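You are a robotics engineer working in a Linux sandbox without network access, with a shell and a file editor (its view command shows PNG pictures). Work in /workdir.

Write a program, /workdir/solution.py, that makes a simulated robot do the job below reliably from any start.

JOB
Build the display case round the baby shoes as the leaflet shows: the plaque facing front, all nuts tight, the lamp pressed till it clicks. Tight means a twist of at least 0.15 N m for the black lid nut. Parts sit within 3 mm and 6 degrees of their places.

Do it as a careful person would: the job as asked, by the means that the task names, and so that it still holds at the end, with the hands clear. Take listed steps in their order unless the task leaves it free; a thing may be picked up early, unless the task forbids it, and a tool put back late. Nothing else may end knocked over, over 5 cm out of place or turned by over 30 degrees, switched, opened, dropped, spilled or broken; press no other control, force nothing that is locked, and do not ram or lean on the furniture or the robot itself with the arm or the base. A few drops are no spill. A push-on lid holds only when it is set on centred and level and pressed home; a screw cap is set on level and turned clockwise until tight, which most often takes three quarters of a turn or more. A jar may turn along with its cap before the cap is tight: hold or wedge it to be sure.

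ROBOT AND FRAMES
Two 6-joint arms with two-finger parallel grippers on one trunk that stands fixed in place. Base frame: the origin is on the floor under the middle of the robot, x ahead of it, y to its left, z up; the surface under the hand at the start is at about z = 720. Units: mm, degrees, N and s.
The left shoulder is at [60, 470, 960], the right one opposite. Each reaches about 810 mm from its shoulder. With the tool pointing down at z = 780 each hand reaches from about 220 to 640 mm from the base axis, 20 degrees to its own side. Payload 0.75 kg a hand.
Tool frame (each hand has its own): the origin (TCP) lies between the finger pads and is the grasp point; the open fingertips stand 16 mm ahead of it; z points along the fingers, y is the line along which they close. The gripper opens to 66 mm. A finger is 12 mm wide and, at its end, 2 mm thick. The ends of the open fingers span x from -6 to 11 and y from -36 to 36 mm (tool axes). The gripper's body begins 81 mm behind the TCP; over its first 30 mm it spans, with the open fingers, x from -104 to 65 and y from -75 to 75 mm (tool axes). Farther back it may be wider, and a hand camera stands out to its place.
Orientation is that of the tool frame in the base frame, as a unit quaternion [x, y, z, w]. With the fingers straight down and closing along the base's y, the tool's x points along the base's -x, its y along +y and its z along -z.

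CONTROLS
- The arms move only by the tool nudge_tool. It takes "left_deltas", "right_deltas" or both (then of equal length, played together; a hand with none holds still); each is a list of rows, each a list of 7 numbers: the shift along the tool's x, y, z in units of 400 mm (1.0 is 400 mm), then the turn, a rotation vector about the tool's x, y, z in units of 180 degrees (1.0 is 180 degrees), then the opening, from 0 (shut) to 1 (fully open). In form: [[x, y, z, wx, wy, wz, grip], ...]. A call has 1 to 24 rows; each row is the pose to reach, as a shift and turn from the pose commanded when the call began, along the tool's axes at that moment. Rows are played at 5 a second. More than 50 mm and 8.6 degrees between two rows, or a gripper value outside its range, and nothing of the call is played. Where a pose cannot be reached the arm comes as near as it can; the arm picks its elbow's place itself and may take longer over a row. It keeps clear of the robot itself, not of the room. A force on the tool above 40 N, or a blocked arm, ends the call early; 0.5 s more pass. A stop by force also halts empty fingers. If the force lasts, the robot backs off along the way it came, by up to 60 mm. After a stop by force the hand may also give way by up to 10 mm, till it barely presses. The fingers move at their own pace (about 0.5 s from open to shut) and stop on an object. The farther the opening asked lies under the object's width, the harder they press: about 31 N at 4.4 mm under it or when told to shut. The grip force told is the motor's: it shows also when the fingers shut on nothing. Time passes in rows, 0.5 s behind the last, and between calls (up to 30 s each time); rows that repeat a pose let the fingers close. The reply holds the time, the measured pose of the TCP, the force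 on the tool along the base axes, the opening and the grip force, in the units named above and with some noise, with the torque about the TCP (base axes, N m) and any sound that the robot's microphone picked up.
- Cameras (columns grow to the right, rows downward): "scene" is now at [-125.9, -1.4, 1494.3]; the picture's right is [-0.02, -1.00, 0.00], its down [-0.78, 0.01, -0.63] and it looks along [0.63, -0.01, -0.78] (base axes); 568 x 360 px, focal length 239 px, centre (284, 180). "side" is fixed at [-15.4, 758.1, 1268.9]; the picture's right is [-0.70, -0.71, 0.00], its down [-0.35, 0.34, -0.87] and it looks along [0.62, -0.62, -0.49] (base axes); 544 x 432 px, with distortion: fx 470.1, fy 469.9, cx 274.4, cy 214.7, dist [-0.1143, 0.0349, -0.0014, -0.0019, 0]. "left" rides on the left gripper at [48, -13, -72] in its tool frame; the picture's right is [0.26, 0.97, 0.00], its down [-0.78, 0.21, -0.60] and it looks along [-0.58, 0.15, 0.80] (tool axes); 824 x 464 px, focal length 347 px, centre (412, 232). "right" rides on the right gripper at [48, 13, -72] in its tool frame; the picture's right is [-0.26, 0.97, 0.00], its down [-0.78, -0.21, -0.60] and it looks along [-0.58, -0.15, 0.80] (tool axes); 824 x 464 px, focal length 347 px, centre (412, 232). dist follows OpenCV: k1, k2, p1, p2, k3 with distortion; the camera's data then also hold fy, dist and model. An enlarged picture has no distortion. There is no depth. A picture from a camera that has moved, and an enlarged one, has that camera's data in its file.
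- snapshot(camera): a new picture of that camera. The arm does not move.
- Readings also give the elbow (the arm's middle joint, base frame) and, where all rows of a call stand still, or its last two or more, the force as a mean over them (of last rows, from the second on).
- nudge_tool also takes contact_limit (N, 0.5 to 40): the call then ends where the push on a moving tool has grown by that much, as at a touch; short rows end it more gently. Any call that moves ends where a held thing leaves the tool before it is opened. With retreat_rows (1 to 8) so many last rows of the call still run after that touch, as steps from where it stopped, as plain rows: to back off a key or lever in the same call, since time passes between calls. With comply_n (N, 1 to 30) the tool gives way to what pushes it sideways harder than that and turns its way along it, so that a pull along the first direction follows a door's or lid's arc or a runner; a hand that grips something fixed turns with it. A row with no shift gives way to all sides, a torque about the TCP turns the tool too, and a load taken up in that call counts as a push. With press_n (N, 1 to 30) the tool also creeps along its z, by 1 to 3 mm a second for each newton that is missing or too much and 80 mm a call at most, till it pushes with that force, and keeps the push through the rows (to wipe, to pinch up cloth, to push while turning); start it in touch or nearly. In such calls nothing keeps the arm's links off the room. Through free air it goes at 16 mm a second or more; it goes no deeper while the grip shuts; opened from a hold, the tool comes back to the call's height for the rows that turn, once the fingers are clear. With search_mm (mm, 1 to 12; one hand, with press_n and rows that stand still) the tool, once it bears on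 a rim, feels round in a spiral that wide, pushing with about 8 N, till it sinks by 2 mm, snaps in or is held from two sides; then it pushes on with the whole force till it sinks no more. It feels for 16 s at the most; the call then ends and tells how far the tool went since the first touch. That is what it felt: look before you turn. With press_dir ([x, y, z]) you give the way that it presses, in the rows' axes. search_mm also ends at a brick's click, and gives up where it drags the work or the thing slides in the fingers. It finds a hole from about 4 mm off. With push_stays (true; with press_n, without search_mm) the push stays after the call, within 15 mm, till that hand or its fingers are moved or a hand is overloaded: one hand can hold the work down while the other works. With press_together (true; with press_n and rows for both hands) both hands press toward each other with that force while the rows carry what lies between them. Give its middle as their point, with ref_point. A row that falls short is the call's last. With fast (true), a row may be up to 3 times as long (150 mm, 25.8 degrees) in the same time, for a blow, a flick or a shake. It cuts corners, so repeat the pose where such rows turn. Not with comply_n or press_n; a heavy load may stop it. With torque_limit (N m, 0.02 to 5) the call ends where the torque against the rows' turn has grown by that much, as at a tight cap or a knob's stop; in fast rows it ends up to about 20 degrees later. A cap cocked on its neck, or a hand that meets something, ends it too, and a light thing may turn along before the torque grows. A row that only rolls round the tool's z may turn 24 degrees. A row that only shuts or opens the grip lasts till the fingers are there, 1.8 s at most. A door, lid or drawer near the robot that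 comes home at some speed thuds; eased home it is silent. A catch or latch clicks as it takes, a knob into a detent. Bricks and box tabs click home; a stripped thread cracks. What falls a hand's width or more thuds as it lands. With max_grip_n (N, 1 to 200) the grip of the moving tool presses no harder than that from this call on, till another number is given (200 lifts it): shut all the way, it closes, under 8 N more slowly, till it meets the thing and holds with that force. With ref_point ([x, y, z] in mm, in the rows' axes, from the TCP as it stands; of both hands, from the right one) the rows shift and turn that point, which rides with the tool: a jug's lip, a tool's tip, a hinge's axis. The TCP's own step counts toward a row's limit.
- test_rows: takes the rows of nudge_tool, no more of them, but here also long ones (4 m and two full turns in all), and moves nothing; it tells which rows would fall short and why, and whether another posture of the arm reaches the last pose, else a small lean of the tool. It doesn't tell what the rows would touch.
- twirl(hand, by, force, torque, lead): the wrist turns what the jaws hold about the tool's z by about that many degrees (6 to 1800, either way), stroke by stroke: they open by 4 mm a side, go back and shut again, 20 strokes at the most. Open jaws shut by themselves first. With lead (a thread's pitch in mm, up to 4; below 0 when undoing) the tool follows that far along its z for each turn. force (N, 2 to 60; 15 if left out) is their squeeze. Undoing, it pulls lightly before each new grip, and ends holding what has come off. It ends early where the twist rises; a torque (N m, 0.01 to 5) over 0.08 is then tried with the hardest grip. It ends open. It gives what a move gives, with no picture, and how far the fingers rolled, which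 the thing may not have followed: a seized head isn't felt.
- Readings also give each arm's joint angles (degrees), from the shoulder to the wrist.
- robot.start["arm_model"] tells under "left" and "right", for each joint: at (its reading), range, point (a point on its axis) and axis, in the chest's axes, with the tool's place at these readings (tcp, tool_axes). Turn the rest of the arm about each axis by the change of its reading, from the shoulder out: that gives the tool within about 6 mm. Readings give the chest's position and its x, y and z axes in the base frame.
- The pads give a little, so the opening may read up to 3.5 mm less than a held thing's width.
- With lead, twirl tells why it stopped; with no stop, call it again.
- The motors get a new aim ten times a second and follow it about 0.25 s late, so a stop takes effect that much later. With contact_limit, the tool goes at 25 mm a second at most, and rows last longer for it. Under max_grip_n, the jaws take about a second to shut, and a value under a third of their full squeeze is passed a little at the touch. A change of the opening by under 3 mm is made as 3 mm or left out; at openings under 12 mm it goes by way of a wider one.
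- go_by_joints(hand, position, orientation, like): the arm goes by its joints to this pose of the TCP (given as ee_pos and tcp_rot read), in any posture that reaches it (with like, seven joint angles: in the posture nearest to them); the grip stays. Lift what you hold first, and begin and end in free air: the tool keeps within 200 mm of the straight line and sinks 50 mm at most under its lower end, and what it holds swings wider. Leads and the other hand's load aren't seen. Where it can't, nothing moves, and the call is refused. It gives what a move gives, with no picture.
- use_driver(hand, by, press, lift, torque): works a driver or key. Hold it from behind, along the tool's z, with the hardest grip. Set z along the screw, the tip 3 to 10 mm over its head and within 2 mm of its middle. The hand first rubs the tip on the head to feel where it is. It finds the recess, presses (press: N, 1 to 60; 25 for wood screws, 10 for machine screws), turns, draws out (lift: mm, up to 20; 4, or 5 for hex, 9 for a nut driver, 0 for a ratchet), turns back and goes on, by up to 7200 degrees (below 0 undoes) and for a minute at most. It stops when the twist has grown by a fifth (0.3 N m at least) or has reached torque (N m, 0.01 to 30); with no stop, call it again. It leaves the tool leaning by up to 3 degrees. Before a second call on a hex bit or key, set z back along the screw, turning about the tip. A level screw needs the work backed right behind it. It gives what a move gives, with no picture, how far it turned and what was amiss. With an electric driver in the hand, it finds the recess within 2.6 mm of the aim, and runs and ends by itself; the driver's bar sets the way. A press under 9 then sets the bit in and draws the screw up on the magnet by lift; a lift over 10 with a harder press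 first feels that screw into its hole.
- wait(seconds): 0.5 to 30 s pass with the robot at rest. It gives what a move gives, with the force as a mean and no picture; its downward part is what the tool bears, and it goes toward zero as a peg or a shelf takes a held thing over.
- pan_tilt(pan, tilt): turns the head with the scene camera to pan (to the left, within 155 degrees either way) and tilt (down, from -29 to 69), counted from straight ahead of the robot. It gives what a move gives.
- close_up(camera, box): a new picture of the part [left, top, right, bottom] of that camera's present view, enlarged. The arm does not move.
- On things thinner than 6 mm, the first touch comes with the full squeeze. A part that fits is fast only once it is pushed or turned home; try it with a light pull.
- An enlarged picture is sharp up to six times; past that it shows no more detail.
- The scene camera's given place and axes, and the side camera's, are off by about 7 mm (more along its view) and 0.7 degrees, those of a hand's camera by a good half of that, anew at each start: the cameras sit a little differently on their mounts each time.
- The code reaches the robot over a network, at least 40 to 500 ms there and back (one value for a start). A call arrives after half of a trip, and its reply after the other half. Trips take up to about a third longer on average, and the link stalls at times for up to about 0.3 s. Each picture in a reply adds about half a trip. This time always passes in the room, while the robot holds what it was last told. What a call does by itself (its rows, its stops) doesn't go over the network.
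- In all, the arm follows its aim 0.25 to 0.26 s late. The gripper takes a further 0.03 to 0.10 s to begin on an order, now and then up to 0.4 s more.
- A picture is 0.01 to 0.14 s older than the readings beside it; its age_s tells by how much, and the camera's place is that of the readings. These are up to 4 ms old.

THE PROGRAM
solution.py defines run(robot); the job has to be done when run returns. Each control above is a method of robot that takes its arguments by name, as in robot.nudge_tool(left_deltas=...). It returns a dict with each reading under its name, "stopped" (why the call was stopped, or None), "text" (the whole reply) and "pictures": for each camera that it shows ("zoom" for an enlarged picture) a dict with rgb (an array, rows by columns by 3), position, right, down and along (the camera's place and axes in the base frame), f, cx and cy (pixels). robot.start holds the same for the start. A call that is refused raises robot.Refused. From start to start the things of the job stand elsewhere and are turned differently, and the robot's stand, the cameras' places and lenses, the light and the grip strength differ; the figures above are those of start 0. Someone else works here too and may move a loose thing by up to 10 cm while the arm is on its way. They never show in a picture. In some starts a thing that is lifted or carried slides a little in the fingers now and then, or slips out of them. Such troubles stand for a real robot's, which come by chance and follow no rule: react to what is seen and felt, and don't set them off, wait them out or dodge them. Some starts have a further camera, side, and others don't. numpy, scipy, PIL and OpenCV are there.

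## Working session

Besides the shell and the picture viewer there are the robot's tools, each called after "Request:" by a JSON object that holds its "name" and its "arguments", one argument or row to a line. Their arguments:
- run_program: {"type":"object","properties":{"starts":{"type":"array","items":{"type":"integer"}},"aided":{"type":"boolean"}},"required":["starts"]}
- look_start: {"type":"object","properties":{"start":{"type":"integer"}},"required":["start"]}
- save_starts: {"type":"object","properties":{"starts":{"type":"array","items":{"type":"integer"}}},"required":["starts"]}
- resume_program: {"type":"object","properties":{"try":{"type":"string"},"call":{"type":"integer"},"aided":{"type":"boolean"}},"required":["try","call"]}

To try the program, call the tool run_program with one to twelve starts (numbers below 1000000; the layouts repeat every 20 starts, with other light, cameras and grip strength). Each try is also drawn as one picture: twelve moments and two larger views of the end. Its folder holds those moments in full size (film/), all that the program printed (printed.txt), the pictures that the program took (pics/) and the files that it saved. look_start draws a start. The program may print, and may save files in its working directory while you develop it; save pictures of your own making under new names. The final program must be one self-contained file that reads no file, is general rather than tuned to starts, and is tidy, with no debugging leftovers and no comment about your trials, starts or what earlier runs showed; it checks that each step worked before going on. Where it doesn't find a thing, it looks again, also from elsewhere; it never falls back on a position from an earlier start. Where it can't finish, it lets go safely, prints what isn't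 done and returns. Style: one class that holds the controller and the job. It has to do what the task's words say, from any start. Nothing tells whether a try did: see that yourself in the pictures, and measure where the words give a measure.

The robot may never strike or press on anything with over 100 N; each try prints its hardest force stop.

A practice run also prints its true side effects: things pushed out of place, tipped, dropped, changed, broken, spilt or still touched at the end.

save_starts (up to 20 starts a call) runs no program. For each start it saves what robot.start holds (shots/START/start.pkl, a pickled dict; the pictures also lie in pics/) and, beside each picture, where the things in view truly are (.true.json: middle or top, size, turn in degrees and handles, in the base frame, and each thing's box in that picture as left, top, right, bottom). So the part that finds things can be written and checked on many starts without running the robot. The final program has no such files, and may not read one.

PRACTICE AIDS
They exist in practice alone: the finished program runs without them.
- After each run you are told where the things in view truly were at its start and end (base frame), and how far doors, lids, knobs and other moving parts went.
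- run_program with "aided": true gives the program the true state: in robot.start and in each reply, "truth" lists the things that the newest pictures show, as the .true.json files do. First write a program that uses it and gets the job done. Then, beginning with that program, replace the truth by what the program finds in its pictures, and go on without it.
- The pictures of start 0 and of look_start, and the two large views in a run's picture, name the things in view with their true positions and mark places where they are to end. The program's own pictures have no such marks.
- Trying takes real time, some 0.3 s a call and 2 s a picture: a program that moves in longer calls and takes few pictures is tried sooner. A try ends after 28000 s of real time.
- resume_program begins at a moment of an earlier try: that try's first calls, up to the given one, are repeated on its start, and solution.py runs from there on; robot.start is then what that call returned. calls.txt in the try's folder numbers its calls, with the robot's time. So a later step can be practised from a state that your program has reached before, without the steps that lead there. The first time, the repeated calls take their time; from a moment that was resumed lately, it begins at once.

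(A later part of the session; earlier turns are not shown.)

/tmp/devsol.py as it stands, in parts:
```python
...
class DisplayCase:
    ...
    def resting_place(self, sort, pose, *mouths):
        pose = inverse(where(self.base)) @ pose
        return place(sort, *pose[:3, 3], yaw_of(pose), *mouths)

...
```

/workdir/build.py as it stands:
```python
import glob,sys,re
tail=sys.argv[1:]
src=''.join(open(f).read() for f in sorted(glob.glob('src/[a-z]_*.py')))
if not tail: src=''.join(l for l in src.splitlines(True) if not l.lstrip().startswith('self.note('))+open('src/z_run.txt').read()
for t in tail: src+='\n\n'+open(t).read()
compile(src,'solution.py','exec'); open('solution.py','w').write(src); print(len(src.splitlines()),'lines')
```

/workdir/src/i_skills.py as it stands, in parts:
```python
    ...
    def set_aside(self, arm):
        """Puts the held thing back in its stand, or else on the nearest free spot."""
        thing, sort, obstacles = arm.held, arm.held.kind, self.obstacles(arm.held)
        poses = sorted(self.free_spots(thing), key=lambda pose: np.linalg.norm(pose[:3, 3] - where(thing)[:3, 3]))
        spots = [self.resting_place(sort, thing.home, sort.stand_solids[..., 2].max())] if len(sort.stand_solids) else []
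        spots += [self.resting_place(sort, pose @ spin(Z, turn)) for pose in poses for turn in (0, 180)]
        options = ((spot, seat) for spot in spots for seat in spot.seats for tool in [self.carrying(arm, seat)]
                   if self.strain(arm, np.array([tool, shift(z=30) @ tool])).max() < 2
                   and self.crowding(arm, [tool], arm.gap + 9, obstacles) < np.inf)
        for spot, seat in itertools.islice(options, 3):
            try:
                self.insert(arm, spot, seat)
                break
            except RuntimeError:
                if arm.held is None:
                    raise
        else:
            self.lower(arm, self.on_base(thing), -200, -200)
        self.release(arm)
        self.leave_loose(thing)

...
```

```bash
cd /workdir && cat src/g_motion.py && sed -n 1,80p src/c_arm.py
```

```text
    # ------------------------------------------------------------ moving an arm

    def take_readings(self, arm, reply):
        read = frame(reply[arm.name + '_ee_pos'], Rotation.from_quat(reply[arm.name + '_tcp_rot']).as_matrix())
        joints = backward(arm.shoulder, read)
        if arm.joints is not None:
            kept = np.exp(-np.linalg.norm(joints - arm.joints) / 40)
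            arm.tool.pose = nudged(shift(), kept * step_between(shift(), arm.tool.pose))
            self.doubt[arm.tool.slot] *= kept
            self.doubt[:, arm.tool.slot] *= kept
            self.loosen(arm.tool, POSTURE_ERROR * np.sqrt(1 - kept ** 2))
        arm.joints, arm.gap, arm.reply = joints, reply[arm.name + '_finger_gap'], reply
        for seat, axis, angle in zip(arm.seats, JOINT_AXES, joints):
            seat.turn = spin(axis, angle)

    def joints_for(self, arm, pose):
        """The joint readings at which the tool truly has this pose."""
        joints = backward(arm.shoulder, pose)
        for _ in range(3):
            true = np.eye(4)
            for seat, axis, angle in zip(arm.seats, JOINT_AXES, joints):
                true = true @ seat.pose @ spin(axis, angle)
            joints = backward(arm.shoulder, forward(arm.shoulder, joints) @ inverse(true @ arm.seats[6].pose @ arm.tool.pose) @ pose)
        return joints

    def aim_for(self, arm, joints, sense, push=0.0):
        """The pose to command so that the joints, coming in this sense, rest at these angles and the tool pushes down (N)."""
        trim = (arm.trim[0] * (1 - sense) + arm.trim[1] * (1 + sense)) / 2
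        aim = joints - sag(joints) + sense * FRICTION_BAND - trim
        if push:
            tip = apply(where(arm.tool), PAD)
            levers = [np.cross(pose[:3, :3] @ axis, tip - pose[:3, 3])[2] for (_, pose), axis in zip(chain(arm.tool), JOINT_AXES)]
            aim -= push * np.array(levers) / 1000 / STIFFNESS
        return forward(arm.shoulder, aim)

    def send(self, arm, aims, **options):
        """Plays commanded poses as rows."""
        rows = [(step_between(arm.command, aim) / [400, 400, 400, 180, 180, 180]).tolist() + [arm.opening / OPEN] for aim in aims]
        reply = self.robot.nudge_tool(**{arm.name + '_deltas': rows}, **options)
        self.take_readings(arm, reply)
        arm.command, arm.parked = aims[-1], False
        self.clicks += any(line.startswith('heard') and ('snap' in line or 'click' in line) for line in reply['text'].splitlines())
        reply['stopped'] = reply['stopped'] or ('out of reach' if 'out of reach' in reply['text'] else None)
        if reply['stopped']:
            arm.command, arm.in_step = self.aim_for(arm, arm.joints, np.zeros(6)), False
        if arm.held is not None and arm.gap < least_gap(arm.held.kind):
            thing, arm.held = arm.held, None
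            self.lose(thing)
            raise RuntimeError(f'the {thing.kind.name} slipped out of the fingers')
        return reply

    def follow(self, arm, poses, learn=True, **options):
        """Takes the tool through true poses, one for each row; in free air it learns from how far it ends off the last."""
        if np.linalg.norm(wrist_of(poses[-1]) - where(arm.seats[0])[:3, 3]) > REACH + 14:
            raise RuntimeError(f'the {arm.name} arm does not reach that far')
        aims, joints = [arm.command], arm.joints
        for pose in poses:
            joints, before = self.joints_for(arm, pose), joints
            sense = np.clip((joints - before) / 0.04, -1, 1)
            last, step = aims[-1], step_between(aims[-1], self.aim_for(arm, joints, sense))
            pieces = int(max(np.linalg.norm(step[:3]) / 49, np.linalg.norm(step[3:]) / 8.4)) + 1
            aims += [nudged(last, step * (k + 1) / pieces) for k in range(pieces)]
        for first in range(1, len(aims), STROKE_ROWS + 1):
            reply = self.send(arm, aims[first:first + STROKE_ROWS + 1], **options)
            if reply['stopped']:
                return reply
        if learn and arm.in_step and np.abs(arm.joints - joints).max() < 2.5:
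            arm.trim = np.clip(arm.trim + 0.6 * (arm.joints - joints) * np.array([3 - sense, 3 + sense]) / 4, -2, 2)
        return reply

    def line(self, start, end, pace):
        """Poses along a straight line, slower towards its end."""
        step = step_between(start, end)
        count = int(max(np.linalg.norm(step[:3]) / pace, np.linalg.norm(step[3:]) / 7)) + 2
        shares = np.minimum(np.arange(1, count + 1) / (count - 0.7), 1)
        return [nudged(start, step * share) for share in shares]

    def move(self, arm, *goals, pace=30.0, **options):
        poses = [where(arm.tool)]
        for goal in goals:
            poses += self.line(poses[-1], goal, pace)
        return self.follow(arm, poses[1:], **options)

    def miss(self, arm, goal):
        return step_between(goal, where(arm.tool))

    def jump(self, arm, pose):
        """Goes by the joints, after which the commanded pose is known again."""
        arm.trim = np.zeros((2, 6))
        aim = self.aim_for(arm, self.joints_for(arm, pose), np.zeros(6))
        self.take_readings(arm, self.robot.go_by_joints(hand=arm.name, position=aim[:3, 3].tolist(),
                                                        orientation=Rotation.from_matrix(aim[:3, :3]).as_quat().tolist()))
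        arm.command, arm.in_step = aim, True

    def set_opening(self, arm, opening, **options):
        arm.opening = float(np.clip(opening, 0, OPEN))
        return self.send(arm, [arm.command] * 2, **options)

    def load_solids(self, arm):
        """The gripper and what it holds, in the tool's frame."""
        load = NOTHING if arm.held is None else apply(arm.grip.pose @ arm.held.pose, arm.held.kind.solids)
        return np.vstack([hand_solids(max(arm.gap, arm.opening), -arm.side), load])

    def within_reach(self, arm, pose):
        """The pose, drawn towards the shoulder as far as it has to be."""
        wrist = wrist_of(pose) - where(arm.seats[0])[:3, 3]
        share = np.sqrt(max(REACH ** 2 - wrist[2] ** 2, 0)) / np.linalg.norm(wrist[:2])
        return shift(*(wrist[:2] * min(share - 1, 0))) @ pose

    def swing(self, arm, start, end):
        """Poses along a straight line, on which the tool turns the way that its joints allow."""
        first, last = backward(arm.shoulder, start), backward(arm.shoulder, end)
        turn = last - first
        angle = max(np.linalg.norm(step_between(start, end)[3:]), abs(turn[5] - turn[0]))
        count = int(max(np.linalg.norm(end[:3, 3] - start[:3, 3]) / 36, angle / 7.5)) + 1
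        return [self.within_reach(arm, frame(start[:3, 3] + (end[:3, 3] - start[:3, 3]) * share,
                                             forward(arm.shoulder, first + turn * share)[:3, :3]))
                for share in np.arange(1, count + 1) / count]

    def leaned(self, arm, poses):
        """Tool poses, leaned about the pads towards the shoulder as far as it takes to reach them, but by 10 degrees at most."""
        shoulder, pads = where(arm.seats[0])[:3, 3], poses[..., :3, 3] + poses[..., :3, :3] @ PAD
        out, up = wrist_of(poses) - shoulder, wrist_of(poses) - pads
        angles = np.clip((np.linalg.norm(out, axis=-1, keepdims=True) - REACH + 2) / 180, 0, 10 * DEG)
        turns, leaned = Rotation.from_rotvec(unit(np.cross(out, up)) * angles).as_matrix(), poses.copy()
        leaned[..., :3, :3] = turns @ poses[..., :3, :3]
        leaned[..., :3, 3] = pads - leaned[..., :3, :3] @ PAD
        return leaned

    def travel(self, arm, goal):
        """Goes to a pose in free air, over the things on the table where they are in the way."""
        solids, obstacles = self.load_solids(arm), self.obstacles(arm.held)
        start, goal = where(arm.tool), self.within_reach(arm, goal)
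        room = min(18, *(clearance(apply(pose, solids), obstacles, 25) - 1 for pose in (start, goal)))
        for rise in range(0, 220, 20):
            level = min(start[2, 3], goal[2, 3]) + rise
            ends = [self.within_reach(arm, shift(z=max(level - pose[2, 3], 0)) @ pose) for pose in (start, goal)]
            across = self.swing(arm, *ends)
            if all(clearance(apply(pose, solids), obstacles, 25) > max(room, 2) for pose in across):
                break
        poses = self.line(start, ends[0], 30) if ends[0][2, 3] > start[2, 3] + 1 else []
        if not arm.in_step:
            if poses:
                self.follow(arm, poses)
            self.jump(arm, ends[0])
            poses = []
        arm.trim *= 0.7
        reply = self.follow(arm, poses + across + self.line(ends[1], goal, 30))
        if reply['stopped'] == 'out of reach' and np.linalg.norm(self.miss(arm, goal)[:3]) < 60:
            self.jump(arm, goal)
        elif reply['stopped']:
            raise RuntimeError(f'the {arm.name} arm was stopped on its way: {reply["stopped"]}')
        if arm.held is not None:
            self.loosen(arm.grip, [0.4, 0, 0.4, 0, 1, 0])

    def park(self, arm):
        pose = shift(300, 520 * arm.side, 1020) @ DOWN
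        if self.mat is None:
            self.jump(arm, pose)
        elif not arm.parked:
            self.travel(arm, pose)
        arm.parked, arm.watched = True, []

    def other(self, arm):
        return self.arms[arm is self.arms[0]]

    def make_way(self, arm):
        """Parks the other arm, so that this one can work."""
        arm.watched = []
        self.park(self.other(arm))


# ---------------------------------------------------------------- arm and gripper

UPPER_ARM, FOREARM, WRIST_TO_TCP, REACH = np.array([60.0, 0.0, 300.0]), 300.0, 199.7, 594.0
LINKS = [shift(), shift(), frame(UPPER_ARM), shift(z=200), shift(z=FOREARM - 200), shift(z=70), shift(z=WRIST_TO_TCP - 70)]
JOINT_AXES = [Z, Y, Y, Z, Y, Z]
JOINT_RANGES = np.array([[-170, 170], [-100, 67], [25, 155], [-165, 165], [12, 121], [-168, 168]])
# How far each joint's seat, and last the tool's, may lie from its drawing (mm and degrees).
SEAT_ERRORS = np.array([[12, 12, 6, 0.4, 0.4, 2.5], [1, 1, 1, 0.2, 1.2, 0.2], [0.6, 0.6, 1, 0.2, 1.2, 0.2],
                        [0.7, 0.7, 0.7, 0.2, 0.3, 3.0], [0.7, 0.7, 0.7, 0.2, 2.5, 0.2], [0.7, 0.7, 0.5, 0.2, 0.2, 3.5],
                        [0.6, 0.6, 0.6, 0.3, 0.3, 0.3]])
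# What is left of the tool's error beyond these, and changes from one posture to the next.
POSTURE_ERROR = np.array([0.7, 0.7, 0.7, 0.2, 0.2, 0.2])
# How far friction lets each joint trail its aim (degrees).
FRICTION_BAND = np.array([0.24, 0.65, 0.42, 0.13, 0.08, 0.24])
# How firmly each joint's motor holds its aim (N m a degree).
STIFFNESS = np.array([1.2, 4.1, 3.9, 1.0, 2.4, 0.25])
DOWN, OPEN, STROKE_ROWS = spin(Y, 180), 66.0, 20
GENTLE_GRIP, FULL_GRIP = 12, 200
PAD = np.array([3.5, 0.0, 11.0])
HAND_BODY = np.vstack([wedge((-33, 33, -76, 76, -112), (-33, 33, -76, 76, -80)),
                       wedge((-106, 0, -26, 26, -172), (-106, 0, -26, 26, -100)),
                       wedge((-35, 35, -32, 32, -235), (-35, 35, -32, 32, -112))])


def forward(shoulder, joints):
    """The tool's pose, as the arm reads it, at these joint angles (degrees)."""
    pose = frame(shoulder)
    for link, axis, angle in zip(LINKS, JOINT_AXES, joints):
        pose = pose @ link @ spin(axis, angle)
    return pose @ LINKS[6]


def wrist_of(pose):
    return pose[..., :3, 3] - pose[..., :3, 2] * WRIST_TO_TCP


def backward(shoulder, pose):
    """The joint angles, elbow up, for one tool pose or many; beyond reach the arm is stretched towards it."""
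    x, y, z = (wrist_of(pose) - shoulder).T
    upper, crank = np.linalg.norm(UPPER_ARM), np.arctan2(UPPER_ARM[0], UPPER_ARM[2])
    bend = np.arccos(np.clip((x * x + y * y + z * z - upper ** 2 - FOREARM ** 2) / (2 * upper * FOREARM), -1, 1))
    heading = np.arctan2(y, x)
    lean = np.arctan2(np.hypot(x, y), z) - np.arctan2(FOREARM * np.sin(bend), upper + FOREARM * np.cos(bend))
    forearm = Rotation.from_euler('ZY', np.array([heading, lean + bend]).T).as_matrix()
    rest = np.swapaxes(forearm, -1, -2) @ pose[..., :3, :3]
    return np.array([heading, lean - crank, bend + crank, np.arctan2(rest[..., 1, 2], rest[..., 0, 2]),
                     np.arccos(np.clip(rest[..., 2, 2], -1, 1)), np.arctan2(rest[..., 2, 1], -rest[..., 2, 0])]).T / DEG


def sag(joints):
    """How far the arm's weight bends each joint (degrees)."""
    upper, fore, twist, wrist = np.array([joints[1] + 11.3, joints[1] + joints[2], joints[3], joints[4]]) * DEG
    hand = np.sin(fore) * np.cos(wrist) + np.cos(fore) * np.sin(wrist) * np.cos(twist)
    beyond_elbow = np.sin(fore) + 0.3 * hand
    return np.array([0, 0.65 * (np.sin(upper) + beyond_elbow), 0.63 * beyond_elbow, 0, 0.23 * hand, 0])


def hand_solids(gap, side):
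    """The gripper at this opening, in the tool's frame; side is where its camera sits along y."""
    inner, middle = gap / 2, 13 * side
    finger = np.vstack([wedge((-21.5, 21.5, inner + 3, inner + 25, -40), (-2.5, 10, inner, inner + 2, 16.3)),
                        wedge((-24, 24, inner + 4, inner + 25, -80), (-29, 29, inner + 3, inner + 25.5, -40))])
    camera = wedge((33, 69, middle - 13, middle + 13, -98), (43, 69, middle - 13, middle + 13, -67))
    return np.vstack([finger, finger * [1, -1, 1], camera, HAND_BODY])


def finger_edges(gap):
    """The fingers' outline as the hand's camera sees it."""
    rows = []
    for side in (1, -1):
        corners = np.array([[7.5, 0.04, 16.1], [-1.04, -0.11, 16.1], [9.1, 0.32, 16.1], [20.43, 24.84, -40], [-20.88, 5.37, -40]])
        near, far, outer, outer_root, far_root = (corners + [0, gap / 2, 0]) * [1, side, 1]
        for start, end, first, last, facing in ((outer, outer_root, 0.03, 0.7, side), (far, far_root, 0.03, 0.9, -side),
                                                (near, far, 0.1, 0.9, -side)):
            rows.append(edges([start + (end - start) * first], [start + (end - start) * last], facing * Y, facing * Y, DARK, ALWAYS, DARK))
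    return np.vstack(rows)
```

```bash
cd /workdir && python3 - <<'EOF'
p='src/i_skills.py'
s=open(p).read()
old="""        spots = [self.resting_place(sort, thing.home, sort.stand_solids[..., 2].max())] if len(sort.stand_solids) else []
"""
new="""        slots = [top for top in sort.stand_solids[:1, :, 2].max(1) if top > 0]
        spots = [self.resting_place(sort, thing.home, *slots)] if len(sort.stand_solids) else []
"""
assert old in s
s=s.replace(old,new)
open(p,'w').write(s)
EOF
python3 build.py dev/log.py dev/r1.py && (timeout 500 python3 dev/fake.py -100 -50 12; grep -c "  stroke" /tmp/fake/log.txt; grep "  stroke" /tmp/fake/log.txt | cut -c1-120 | head -24)
```

```text
2136 lines
[1240 t1452]    CALL nudge_tool {} stopped None heard: snap
[1240 t1452]   lower 0.5 [-0.   0.   0.5  0.   0.   0. ] F [0, 0, 0]
[1240 t1452] seated [-0.   0.   0.5  0.   0.   0. ]
[1243 t1456]    CALL nudge_tool {} stopped None heard: snap
[1246 t1457] released [-0.   0.   0.5  0.   0.   0. ]
[1251 t1464]    CALL nudge_tool {} stopped None heard: snap
[1251 t1464]   press 8 [ 4.5  0.5 14.9 -0.2  1.6  0. ] [0, 0, 0] clicks 4
[1252 t1465]    CALL nudge_tool {} stopped None heard: snap
[1252 t1465]   press 14 [ 7.7  0.8 24.2 -0.3  2.7  0. ] [0, 0, 0] clicks 5
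[1253 t1466]    CALL nudge_tool {} stopped None heard: snap
[1253 t1466]   press 20 [11.   1.2 33.2 -0.4  3.8  0. ] [0, 0, 0] clicks 6
[1257 t1477] END cpu 39.75
The display case is built.
93
[620 t654]   stroke 150.0 0.0 z [0. 0. 4. 0. 0. 0.] gap 21.5 [0, 0, 0] [0, 0, 0] None
[625 t666]   stroke 150.0 150.0 z [0.  0.  3.6 0.  0.  0. ] gap 21.5 [0, 0, 0] [0, 0, 0] None
[630 t678]   stroke 150.0 300.0 z [0.  0.  3.2 0.  0.  0. ] gap 21.5 [0, 0, 0] [0, 0, 0] the torque grew
[644 t696]   stroke 52.5 450.0 z [0.  0.  2.7 0.  0.  0. ] gap 21.5 [0, 0, 0] [0, 0, 0.3] None
[649 t703]   stroke 30.0 502.5 z [0.  0.  2.6 0.  0.  0. ] gap 21.5 [0, 0, 0] [0, 0, 0.3] None
[654 t708]   stroke 37.5 532.5 z [0.  0.  2.5 0.  0.  0. ] gap 21.5 [0, 0, 0] [0, 0, 0.3] None
[659 t715]   stroke 45.0 570.0 z [0.  0.  2.4 0.  0.  0. ] gap 21.5 [0, 0, 0] [0, 0, 0.3] None
[664 t721]   stroke 52.5 615.0 z [0.  0.  2.3 0.  0.  0. ] gap 21.5 [0, 0, 0] [0, 0, 0.3] None
[669 t727]   stroke 30.0 667.5 z [0.  0.  2.1 0.  0.  0. ] gap 21.5 [0, 0, 0] [0, 0, 0.3] None
[674 t733]   stroke 37.5 697.5 z [0.  0.  2.1 0.  0.  0. ] gap 21.5 [0, 0, 0] [0, 0, 0.3] None
[679 t739]   stroke 45.0 735.0 z [0. 0. 2. 0. 0. 0.] gap 21.5 [0, 0, 0] [0, 0, 0.3] None
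[684 t746]   stroke 52.5 780.0 z [0.  0.  1.8 0.  0.  0. ] gap 21.5 [0, 0, 0] [0, 0, 0.3] None
[689 t752]   stroke 30.0 832.5 z [0.  0.  1.7 0.  0.  0. ] gap 21.5 [0, 0, 0] [0, 0, 0.3] None
[694 t758]   stroke 37.5 862.5 z [0.  0.  1.6 0.  0.  0. ] gap 21.5 [0, 0, 0] [0, 0, 0.3] None
[699 t764]   stroke 45.0 900.0 z [0.  0.  1.5 0.  0.  0. ] gap 21.5 [0, 0, 0] [0, 0, 0.3] None
[704 t771]   stroke 52.5 945.0 z [0.  0.  1.4 0.  0.  0. ] gap 21.5 [0, 0, 0] [0, 0, 0.3] None
[709 t777]   stroke 30.0 997.5 z [0.  0.  1.2 0.  0.  0. ] gap 21.5 [0, 0, 0] [0, 0, 0.3] None
[714 t783]   stroke 37.5 1027.5 z [0.  0.  1.1 0.  0.  0. ] gap 21.5 [0, 0, 0] [0, 0, 0.3] None
[719 t789]   stroke 45.0 1065.0 z [0. 0. 1. 0. 0. 0.] gap 21.5 [0, 0, 0] [0, 0, 0.3] None
[724 t796]   stroke 52.5 1110.0 z [0.  0.  0.9 0.  0.  0. ] gap 21.5 [0, 0, 0] [0, 0, 0.3] None
[729 t802]   stroke 30.0 1162.5 z [0.  0.  0.8 0.  0.  0. ] gap 21.5 [0, 0, 0] [0, 0, 0.3] None
[767 t847]   stroke 150.0 0.0 z [0. 0. 4. 0. 0. 0.] gap 21.5 [0, 0, 0] [0, 0, 0] None
[772 t859]   stroke 150.0 150.0 z [0.  0.  3.6 0.  0.  0. ] gap 21.5 [0, 0, 0] [0, 0, 0] the torque grew
[786 t877]   stroke 45.0 300.0 z [0.  0.  3.2 0.  0.  0. ] gap 21.5 [0, 0, 0] [0, 0, 0.3] None
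```

```bash
cd /workdir && cat src/f_filter.py
```

```text
# ---------------------------------------------------------------- the robot at work

class DisplayCase:
    """The controller and the job."""

    def __init__(self, robot):
        self.robot = robot
        self.nodes, self.doubt = [], np.zeros((0, 0))
        self.things, self.lost, self.stands, self.mirages = [], [], [], []
        self.base, self.mat, self.head, self.area, self.intent = node(None, shift(), kind=BASE, seen=False), None, None, None, None
        self.clicks = 0
        self.arms = [self.new_arm('left', 1), self.new_arm('right', -1)]
        self.steps = leaflet_steps()

    def new_arm(self, name, side):
        arm = Record(name=name, side=side, shoulder=np.array([60.0, 470.0 * side, 960.0]), seats=[], joints=None, held=None,
                     command=None, in_step=False, opening=OPEN, trim=np.zeros((2, 6)), parked=False, watched=[], shunned=[])
        for link, errors in zip([frame(arm.shoulder)] + LINKS[1:], SEAT_ERRORS):
            arm.seats.append(self.admit(node(arm.seats[-1] if arm.seats else None, link), errors))
        arm.tool = self.admit(node(arm.seats[-1], shift()), POSTURE_ERROR)
        arm.grip = self.admit(node(arm.tool, frame(PAD)), np.zeros(6))
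        self.take_readings(arm, self.robot.start)
        view = as_view(self.robot.start['pictures'][name])
        mount = inverse(forward(arm.shoulder, arm.joints)) @ view.pose
        arm.camera = self.admit(node(arm.tool, mount, name=name, lens=view), [3, 3, 4, 0.4, 0.4, 0.4])
        return arm

    # ------------------------------------------------------------ the filter

    def admit(self, item, errors):
        """Takes a node into the filter, or starts it anew, with these standard errors."""
        if item.slot is None:
            item.slot = slice(len(self.doubt), len(self.doubt) + 6)
            self.nodes.append(item)
            self.doubt = np.pad(self.doubt, (0, 6))
        self.doubt[item.slot] = self.doubt[:, item.slot] = 0
        self.loosen(item, errors)
        return item

    def loosen(self, item, errors):
        self.doubt[item.slot, item.slot] += np.diag(np.square(errors))

    def slopes(self, camera, thing):
        """How the thing's pose, as the camera sees it, follows the errors of all nodes."""
        slopes, to_thing = np.zeros((6, len(self.doubt))), inverse(where(thing))
        for sign, end in ((1, thing), (-1, camera)):
            for item, pose in chain(end):
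                if item.slot is not None:
                    slopes[:, item.slot] += sign * carried_over(to_thing @ pose)
        return slopes

    def sight(self, view, thing, model=None):
        """Fits a thing to a picture, starting from what the filter expects."""
        sort, to_camera = thing.kind, inverse(where(view.camera))
        start, slopes = to_camera @ where(thing), self.slopes(view.camera, thing)
        ray = inverse(start)[:3, 3]
        edge_on = model is None and sort.pane and abs(unit(ray)[1]) < 0.3
        model = sort.profile if edge_on else sort.model if model is None else model
        roughness = 0.35 / np.ptp(model[:, :3], axis=0).max()
        blind = np.array([edge_on, False, edge_on, False, edge_on, sort.period == 0])
        slopes[blind] = 0
        prior = slopes @ self.doubt @ slopes.T + np.diag(np.where(blind, 1.0, [0.15] * 3 + [roughness / DEG] * 3)) ** 2
        prior[:3, :3] += np.outer(ray, ray) * roughness ** 2
        solids = np.vstack([self.obstacles(thing, opaque=True)]
                           + [self.arm_solids(arm, arm.camera is not view.camera) for arm in self.arms if thing.parent is not arm.tool])
        fit = fit_edges(view, model, start, prior, apply(to_camera, solids), sort.faint)
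        fit.slopes, fit.prior, fit.good = slopes, prior, fit.match > (0.5 if edge_on else sort.good) and fit.support > 8
        return fit

    def gain(self, fit):
        return self.doubt @ fit.slopes.T @ np.linalg.inv(fit.prior)

    def believe(self, fit):
        gain = self.gain(fit)
        change = gain @ fit.step
        self.doubt += np.diag((0.03 * change) ** 2) - gain @ (fit.prior - fit.doubt) @ gain.T
        self.doubt = (self.doubt + self.doubt.T) / 2
        for item in self.nodes:
            item.pose = nudged(item.pose, change[item.slot])

    def observe(self, view, thing, loose=None, errors=None, model=None):
        """Corrects the filter by a thing in a picture; tells whether it was there.

        The node loose may have shifted by about errors, which is believed only where it fits the picture clearly better.
        """
        fit = self.sight(view, thing, model)
        if loose is not None and fit.match < 0.8:
            before = self.doubt.copy()
            self.loosen(loose, errors)
            other = self.sight(view, thing, model)
            if other.good and other.match > fit.match + 0.12 and other.support > fit.support + 2:
                fit = other
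            else:
                self.doubt = before
        if fit.good:
            self.believe(fit)
        return fit.good

    # ------------------------------------------------------------ what stands in the room

    def obstacles(self, without=None, opaque=False):
        """The solids of all things but one; with opaque only those that can hide something."""
        solids = [NOTHING]
        for thing in self.things:
            if thing is not without and not (opaque and (thing.kind.clear or thing is self.mat)):
                solids.append(apply(where(thing), thing.kind.solids))
        if not opaque:
            solids += self.stands + [TABLE_TOP, TRUNK, apply(where(self.mat), LEAFLET)]
        return np.vstack(solids)

    def arm_solids(self, arm, whole):
        solids = apply(where(arm.tool), hand_solids(arm.gap, -arm.side))
        forearm = apply(where(arm.seats[2]), block((70, 70, FOREARM + 60), low=-30))
        return np.vstack([solids, forearm]) if whole else solids[:4]

    def snapshot(self, camera, box=None):
        reply = self.robot.snapshot(camera=camera.name) if box is None else self.robot.close_up(camera=camera.name, box=box)
        view = as_view(reply['pictures'][camera.name if box is None else 'zoom'])
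        view.camera = camera
        return view

    def close_up(self, camera, *things):
        """A camera's enlarged picture of these things."""
        corners = np.vstack([apply(where(thing), thing.kind.solids) for thing in things]).reshape(-1, 3)
        pixels = project(camera.lens, apply(inverse(where(camera)), corners))
        size = np.array(camera.lens.image.shape[1::-1], float)
        tile = size * np.clip(np.max((np.ptp(pixels, axis=0) + 8) / size), 1 / 6, 1)
        corner = np.clip((pixels.min(0) + pixels.max(0) - tile) / 2, 0, size - tile)
        return self.snapshot(camera, np.r_[corner, corner + tile].tolist())

    def turn_head(self, pan):
        self.robot.pan_tilt(pan=pan, tilt=52)
        head = node(None, shift(), name='scene')
        head.lens = self.snapshot(head)
        head.pose = head.lens.pose
        self.head = self.admit(head, [7, 7, 10, 0.7, 0.7, 0.7])

    def overview(self):
        """A fine picture of the whole table from the head, with the arms out of the way."""
        for arm in self.arms:
            self.park(arm)
        whole = self.snapshot(self.head)
        size = np.array(whole.image.shape[1::-1], float)
        tile = size * whole.f / 1000
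        corners = np.clip(pixels_of(whole, [[215, 640, TABLE], [215, -640, TABLE], [720, 0, TABLE + 90]]), 1, size - 1)
        low, high = corners.min(0), corners.max(0)
        starts = [np.linspace(low[k], high[k] - tile[k], int(np.ceil((high[k] - low[k]) / tile[k]))) for k in (0, 1)]
        view = mosaic(whole, [self.snapshot(self.head, np.r_[corner, corner + tile].tolist()) for corner in itertools.product(*starts)])
        view.camera = self.head
        return view

    def placed(self, sort=None):
        return [spot for step in self.steps for spot in step if spot.thing is not None and (sort is None or spot.kind is sort)]

    def base_model(self):
        filled = {tuple(spot.seats[0, :2, 3]) for spot in self.placed()}
        return np.vstack(BASE.body + [rows for middle, rows in BASE.hollows.items() if middle not in filled])

    def see_case(self, view):
        """Corrects the filter by the base and its posts; the head, which sees all of it, tells whether it has been pushed."""
        if view.camera is self.head:
            self.base.seen = self.observe(view, self.base, self.base, [4, 4, 0, 0, 0, 2], self.base_model())
            return self.base.seen
        return any([self.observe(view, self.base, model=self.base_model())] + [self.observe(view, spot.thing) for spot in self.placed(POST)])

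    def check(self, view, things):
        """Corrects the filter by a picture; tells for each thing whether it was there.

        A held thing may have slid in the fingers, but the head is too far away to tell that of a small one.
        """
        self.see_case(view)
        grips = {id(arm.held): arm.grip for arm in self.arms if arm.held and not (view.camera is self.head and arm.held.kind.tumbles)}
        return np.array([self.observe(view, thing, grips[id(thing)], [3.5, 0, 3.5, 0, 7, 0]) if id(thing) in grips
                         else self.observe(view, thing, thing if thing.parent is None else None, [4, 4, 2.5, 2, 2, 6])
                         for thing in things], bool)

    def look(self, arm, *things):
        return self.check(self.snapshot(arm.camera), things)

    def study(self, arm, *things):
        """Looks at things on or over the base with the watching hand, the head and the working hand."""
        seen = [self.check(self.close_up(other.camera, *other.watched), things) for other in self.arms if other.watched]
        return np.any(seen + [self.check(self.close_up(self.head, self.base, *things), things), self.look(arm, *things)], 0)

    def picture_of(self, points, sides):
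        """A picture of these points from the hand that can see them best from one of these sides, or None."""
        stand = self.vantage(self.arms, points, sides)
        if stand is None:
            return None
        self.make_way(stand.arm)
        stand.arm.opening = OPEN
        self.travel(stand.arm, stand.pose)
        return self.snapshot(stand.arm.camera)

    def still_there(self, thing):
        """Looks at a thing once more: with the head while the arms are out of the way, and then with a hand from the side."""
        for arm in self.arms:
            self.park(arm)
        if self.check(self.close_up(self.head, self.base, thing), [thing])[0]:
            return True
        at = where(thing)
        view = self.picture_of(apply(at, thing.kind.solids[0]), [Z + at[:3, 1], Z - at[:3, 1]])
        return view is not None and self.check(view, [thing])[0]

    # ------------------------------------------------------------ finding things

    def standing(self):
        solids = [apply(where(thing), thing.kind.solids) for thing in self.things if thing is not self.mat]
        return np.vstack(solids + [apply(where(self.mat), LEAFLET)])

    def margins(self, point):
        """How far a point lies inside the mat, along the mat's two axes."""
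        return MAT_SIZE / 2 - np.abs(apply(inverse(where(self.mat)), point)[:2])

    def stances(self, sort, pose, eye, leans):
        """How a thing may truly rest that looks from the eye as if it had this pose: on the mat, beside it or aslant."""
        middle, own, floor, mat = apply(pose, Z * sort.height / 2), pose[:3, :3], lowest(sort, pose), where(self.mat)
        margins = self.margins(middle)
        floors = [level for level, possible in ((floor, margins.min() > -8), (floor - MAT_HEIGHT, margins.min() < -4)) if possible]
        turns = range(0, 180, 12) if sort is LID else [0] if np.abs(own[2]).max() > 0.99 else []
        flat = [(spin(Z, turn) @ pose, level) for level in floors for turn in turns]
        aslant = [(spin(axis, lean) @ pose, floors[-1]) for axis in own.T if abs(axis[2]) < 0.1 for lean in leans]
        if sort.tumbles and -sort.width - 6 < margins.min() < 10:
            across = mat[:3, margins.argmin()]
            rim_axis = np.cross(Z, across) * np.sign((middle - mat[:3, 3]) @ across)
            aslant += [(spin(rim_axis, lean) @ upright, TABLE) for lean in (20, 38) for upright in (pose, mat)]
        for ways, errors in ((flat, ([[5, 5, 0.4], [0.3, 0.3, 4]] @ np.abs(own)).ravel()), (aslant, [4, 4, 2, 7, 7, 7])):
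            for turned, level in ways:
                turned = frame(middle, turned[:3, :3]) @ shift(z=-sort.height / 2)
                slide = (middle - eye) * (level - lowest(sort, turned)) / (middle - eye)[2]
                yield Record(pose=frame(slide) @ turned, errors=errors, aslant=ways is aslant)

    def candidates(self, view, sort, area, count, fallen):
        """Lists of stances in which things of a kind may rest; the likelier lists come first."""
        base = where(self.base)
        floors = [(area, TABLE + MAT_HEIGHT + sort.raised, self.standing())]
        top = np.array([np.maximum(area[0], base[:2, 3] - [80, 115]), np.minimum(area[1], base[:2, 3] + [80, 115])])
        if (sort.tumbles or fallen) and np.all(top[1] - top[0] > 20):
            floors.append((top, base[2, 3] + ROOF * len(self.placed(LID)), NOTHING))
        for (area, level, taken), tip in itertools.product(floors, (0,) + sort.topples * fallen):
            side = spin(X, -tip) @ shift(z=-sort.height / 2)
            side[2, 3] -= lowest(sort, side)
            mark = moved(sort.model if fallen and sort is PLAQUE else sort.mark, side)
            period = 180 if sort is PLAQUE else 360 if tip else 0 if sort is LID else sort.period
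            stride = min(15.0, 2.4 * sort.grain / np.ptp(mark[:, :2], axis=0).max() / DEG)
            square, every = (np.arange(0, max(period, 1), step) + yaw_of(base) for step in (90, stride))
            for yaws in [every] if fallen or len(every) < 8 else [square, every]:
                poses = likely_poses(view, mark, sort.grain, area, level, yaws, count, taken)
                yield [stance for rank, pose in enumerate(poses) for stance in
                       self.stances(sort, pose @ side, view.pose[:3, 3], range(-22, 23, 11) if fallen and rank < 4 else [])]

    def can_rest(self, sort, pose, aslant, eye):
        """Whether a thing has room at this pose; if it is aslant, it also has to lean on something and to be in plain view."""
        solids, standing = apply(pose, sort.solids), self.standing()
        if not aslant:
            return clearance(solids, standing) > -1
        on_rim = -sort.width < self.margins(solids[0].mean(0)).min() < sort.width / 2
        leans = on_rim or clearance(solids, np.vstack([standing, *self.stands])) < 3.5
        return leans and clearance(solids, standing) > -7 and not hidden(solids[:1].mean(1) - eye, self.obstacles(opaque=True) - eye)[0]

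    def doubted(self, thing, pose):
        """Whether a thing has been looked for in vain at about this place."""
        return any(sort is thing.kind and np.linalg.norm(pose[:3, 3] - point) < 12 for sort, point in self.mirages)

    def find(self, view, sort, area):
        """Looks in a picture for the lost things of a kind; in an unlikely place one has to show plainly."""
        missing = [thing for thing in self.lost if thing.kind is sort]
        fallen = any(thing.known for thing in missing)
        view.pose, models = where(view.camera), [sort.portrait] + [sort.model] * (fallen and sort is PLAQUE)

        def fitted(pose, stance):
            thing = missing[0]
            thing.pose = pose
            if sort is PLAQUE and not brassy(view, pose) or clearance(apply(pose, sort.solids), self.standing()) < -10:
                return None
            fit = max((self.sight(view, self.admit(thing, stance.errors), model) for model in models), key=lambda fit: fit.match)
            fit.found, fit.stance = nudged(pose, self.gain(fit)[thing.slot] @ fit.step), stance
            far = all(other.known and np.linalg.norm(fit.found[:2, 3] - other.last) > 170 for other in missing)
            unlikely = far or self.doubted(thing, fit.found) or sort.pane and thing.home is not None
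            fit.worth = fit.match - 0.07 * stance.aslant
            shows = fit.worth > (0.82 if unlikely else sort.sure) and fit.support > 12
            return fit if shows and self.can_rest(sort, fit.found, stance.aslant, view.pose[:3, 3]) else None

        batches = self.candidates(view, sort, area, 2 * len(missing) + (4 if sort.width > 30 else 10), fallen)
        for stances in [sum(batches, [])] if fallen else batches:
            for first in sorted((fit for stance in stances if (fit := fitted(stance.pose, stance))), key=lambda fit: -fit.worth):
                flip = true_way_round(view, where(view.camera) @ first.pose) if sort is PLAQUE else shift()
                if fit := fitted(first.found @ flip, first.stance):
                    self.believe(fit)
                    self.enter(missing.pop(0))
                    self.note('found', sort.name, self.on_base(self.things[-1])[:3, 3], where(self.things[-1])[:3, 2], where(self.things[-1])[:3, 1], view.camera.name, fit.match, fit.support, fit.stance.aslant)
                    if not missing:
                        return

    def enter(self, thing):
        """Counts a found thing among the known ones."""
        self.lost = [other for other in self.lost if other is not thing]
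        self.things.append(thing)
        self.stands.append(NOTHING if thing.known else apply(where(thing), thing.kind.stand_solids))
        thing.known = True

    def find_lost(self, view, area):
        for sort, _ in KIT:
            if any(thing.kind is sort for thing in self.lost):
                self.find(view, sort, area)

    def lose(self, thing):
        """Strikes a thing from the known ones, so that it is searched for."""
        thing.parent, thing.pose = None, where(thing)
        thing.last, thing.sought = thing.pose[:2, 3], False
        self.things = [other for other in self.things if other is not thing]
        self.lost.append(thing)

    def give_up_on(self, thing):
        """Loses a thing and doubts the place where it seemed to be."""
        self.mirages.append((thing.kind, where(thing)[:3, 3]))
        self.lose(thing)

    def look_in_rack(self, pane):
        """Looks for a fallen pane in its rack, along which it may have slid; if it does not show, the fingers may still tell."""
        pane.pose = pane.home
        self.enter(self.admit(pane, [12, 0.5, 0.3, 0.3, 0.3, 0.5]))
        if not self.still_there(pane) and self.doubted(pane, pane.home):
            self.lose(pane)

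    def search(self):
        """Looks for the lost things with the head, and then with the hands, outwards from where they were last."""
        for thing in list(self.lost):
            if thing.kind.pane and thing.home is not None:
                self.look_in_rack(thing)
        view = self.overview()
        self.see_case(view)
        self.find_lost(view, self.area)
        low, high = self.area
        points = [np.array([x, y]) for x in np.linspace(low[0] + 70, high[0] - 70, 3) for y in np.linspace(low[1] + 70, high[1] - 70, 7)]
        while self.lost and points:
            points.sort(key=lambda point: min(np.linalg.norm(point - thing.last) for thing in self.lost))
            point = points.pop(0)
            view = self.picture_of(np.c_[point + rectangle(120, 120), np.full(4, TABLE + 20)], [Z])
            if view is not None:
                self.see_case(view)
                self.find_lost(view, [np.maximum(point - 100, low), np.minimum(point + 100, high)])
        for thing in self.lost:
            thing.sought, self.mirages = True, []

    def find_base(self, view, yaws):
        """Looks all over the table for the base with what stands on it; tells whether it is there."""
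        parts = [moved(spot.kind.mark, spot.seats[0]) for sort in (POST, LID, NUT) for spot in self.placed(sort)]
        last, model, fits = self.base.pose, np.vstack([self.base_model()] + parts), []
        view.pose = where(view.camera)
        for pose in likely_poses(view, model, BASE.grain, [(250, -350), (700, 350)], TABLE + MAT_HEIGHT + BASE_HEIGHT, yaws, 3):
            self.base.pose = pose
            fits.append((self.sight(view, self.admit(self.base, [8, 8, 0.1, 0.03, 0.03, 4]), model), pose))
        fit, pose = max(fits, key=lambda entry: entry[0].match)
        self.base.pose = pose if fit.good else last
        if fit.good:
            self.believe(fit)
        return fit.good

    def regain_base(self):
        """Looks for the base where it was, and failing that elsewhere; tells whether it is found."""
        return (self.see_case(self.close_up(self.head, self.base))
                or self.find_base(self.overview(), yaw_of(where(self.base)) + np.arange(-60, 61, 6)))

    def survey(self):
        """Finds the base, the mat and the parts that the head can see."""
        for pan in (0, 10, -10):
            self.turn_head(pan)
            view = self.overview()
            if self.find_base(view, np.arange(0, 360, 6)):
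                break
        else:
            raise RuntimeError('the base is not in sight')
        self.things.append(self.base)
        self.mat = self.admit(node(None, where(self.base) @ shift(33.5, 0, -BASE_HEIGHT), kind=MAT), [6, 6, 0.1, 0.03, 0.03, 1])
        self.observe(view, self.mat)
        self.things.append(self.mat)
        corners = apply(where(self.mat), MAT.solids[0])[:, :2]
        self.area = np.array([np.maximum(corners.min(0) - [45, 110], [195, -680]), corners.max(0) + [40, 110]])
        for sort, count in KIT:
            for _ in range(count):
                self.lose(node(None, shift(self.area[0, 0]), kind=sort, known=False, home=None))
        self.find_lost(view, self.area)
```

```bash
cd /workdir && python3 build.py && python3 /tmp/lint.py; cp solution.py /tmp/final_b.py; rm -rf /tmp/src_033; cp -r src /tmp/src_033; sed -n 1,30p solution.py; grep -nE "open\(|pickle|truth|note" solution.py
```

```text
2009 lines
__init__ never called
longest line 142
"""Builds the display case round the baby shoes.

Every part, arm joint and camera is a node of one tree of frames. A Kalman filter corrects these frames
whenever a thing's edge model is fitted to a picture, and the last millimetres are found by touch.
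"""
import functools
import itertools
from types import SimpleNamespace as Record

import cv2
import numpy as np
from scipy.spatial import ConvexHull
from scipy.spatial.transform import Rotation

X, Y, Z = np.eye(3)
DEG = np.pi / 180


# ---------------------------------------------------------------- frames

def frame(position=(0, 0, 0), turn=None):
    """A 4x4 pose from a position and a rotation matrix or rotation vector."""
    pose = np.eye(4)
    pose[:3, 3] = position
    if turn is not None:
        turn = np.asarray(turn, float)
        pose[:3, :3] = turn if turn.ndim == 2 else cv2.Rodrigues(turn)[0]
    return pose
```

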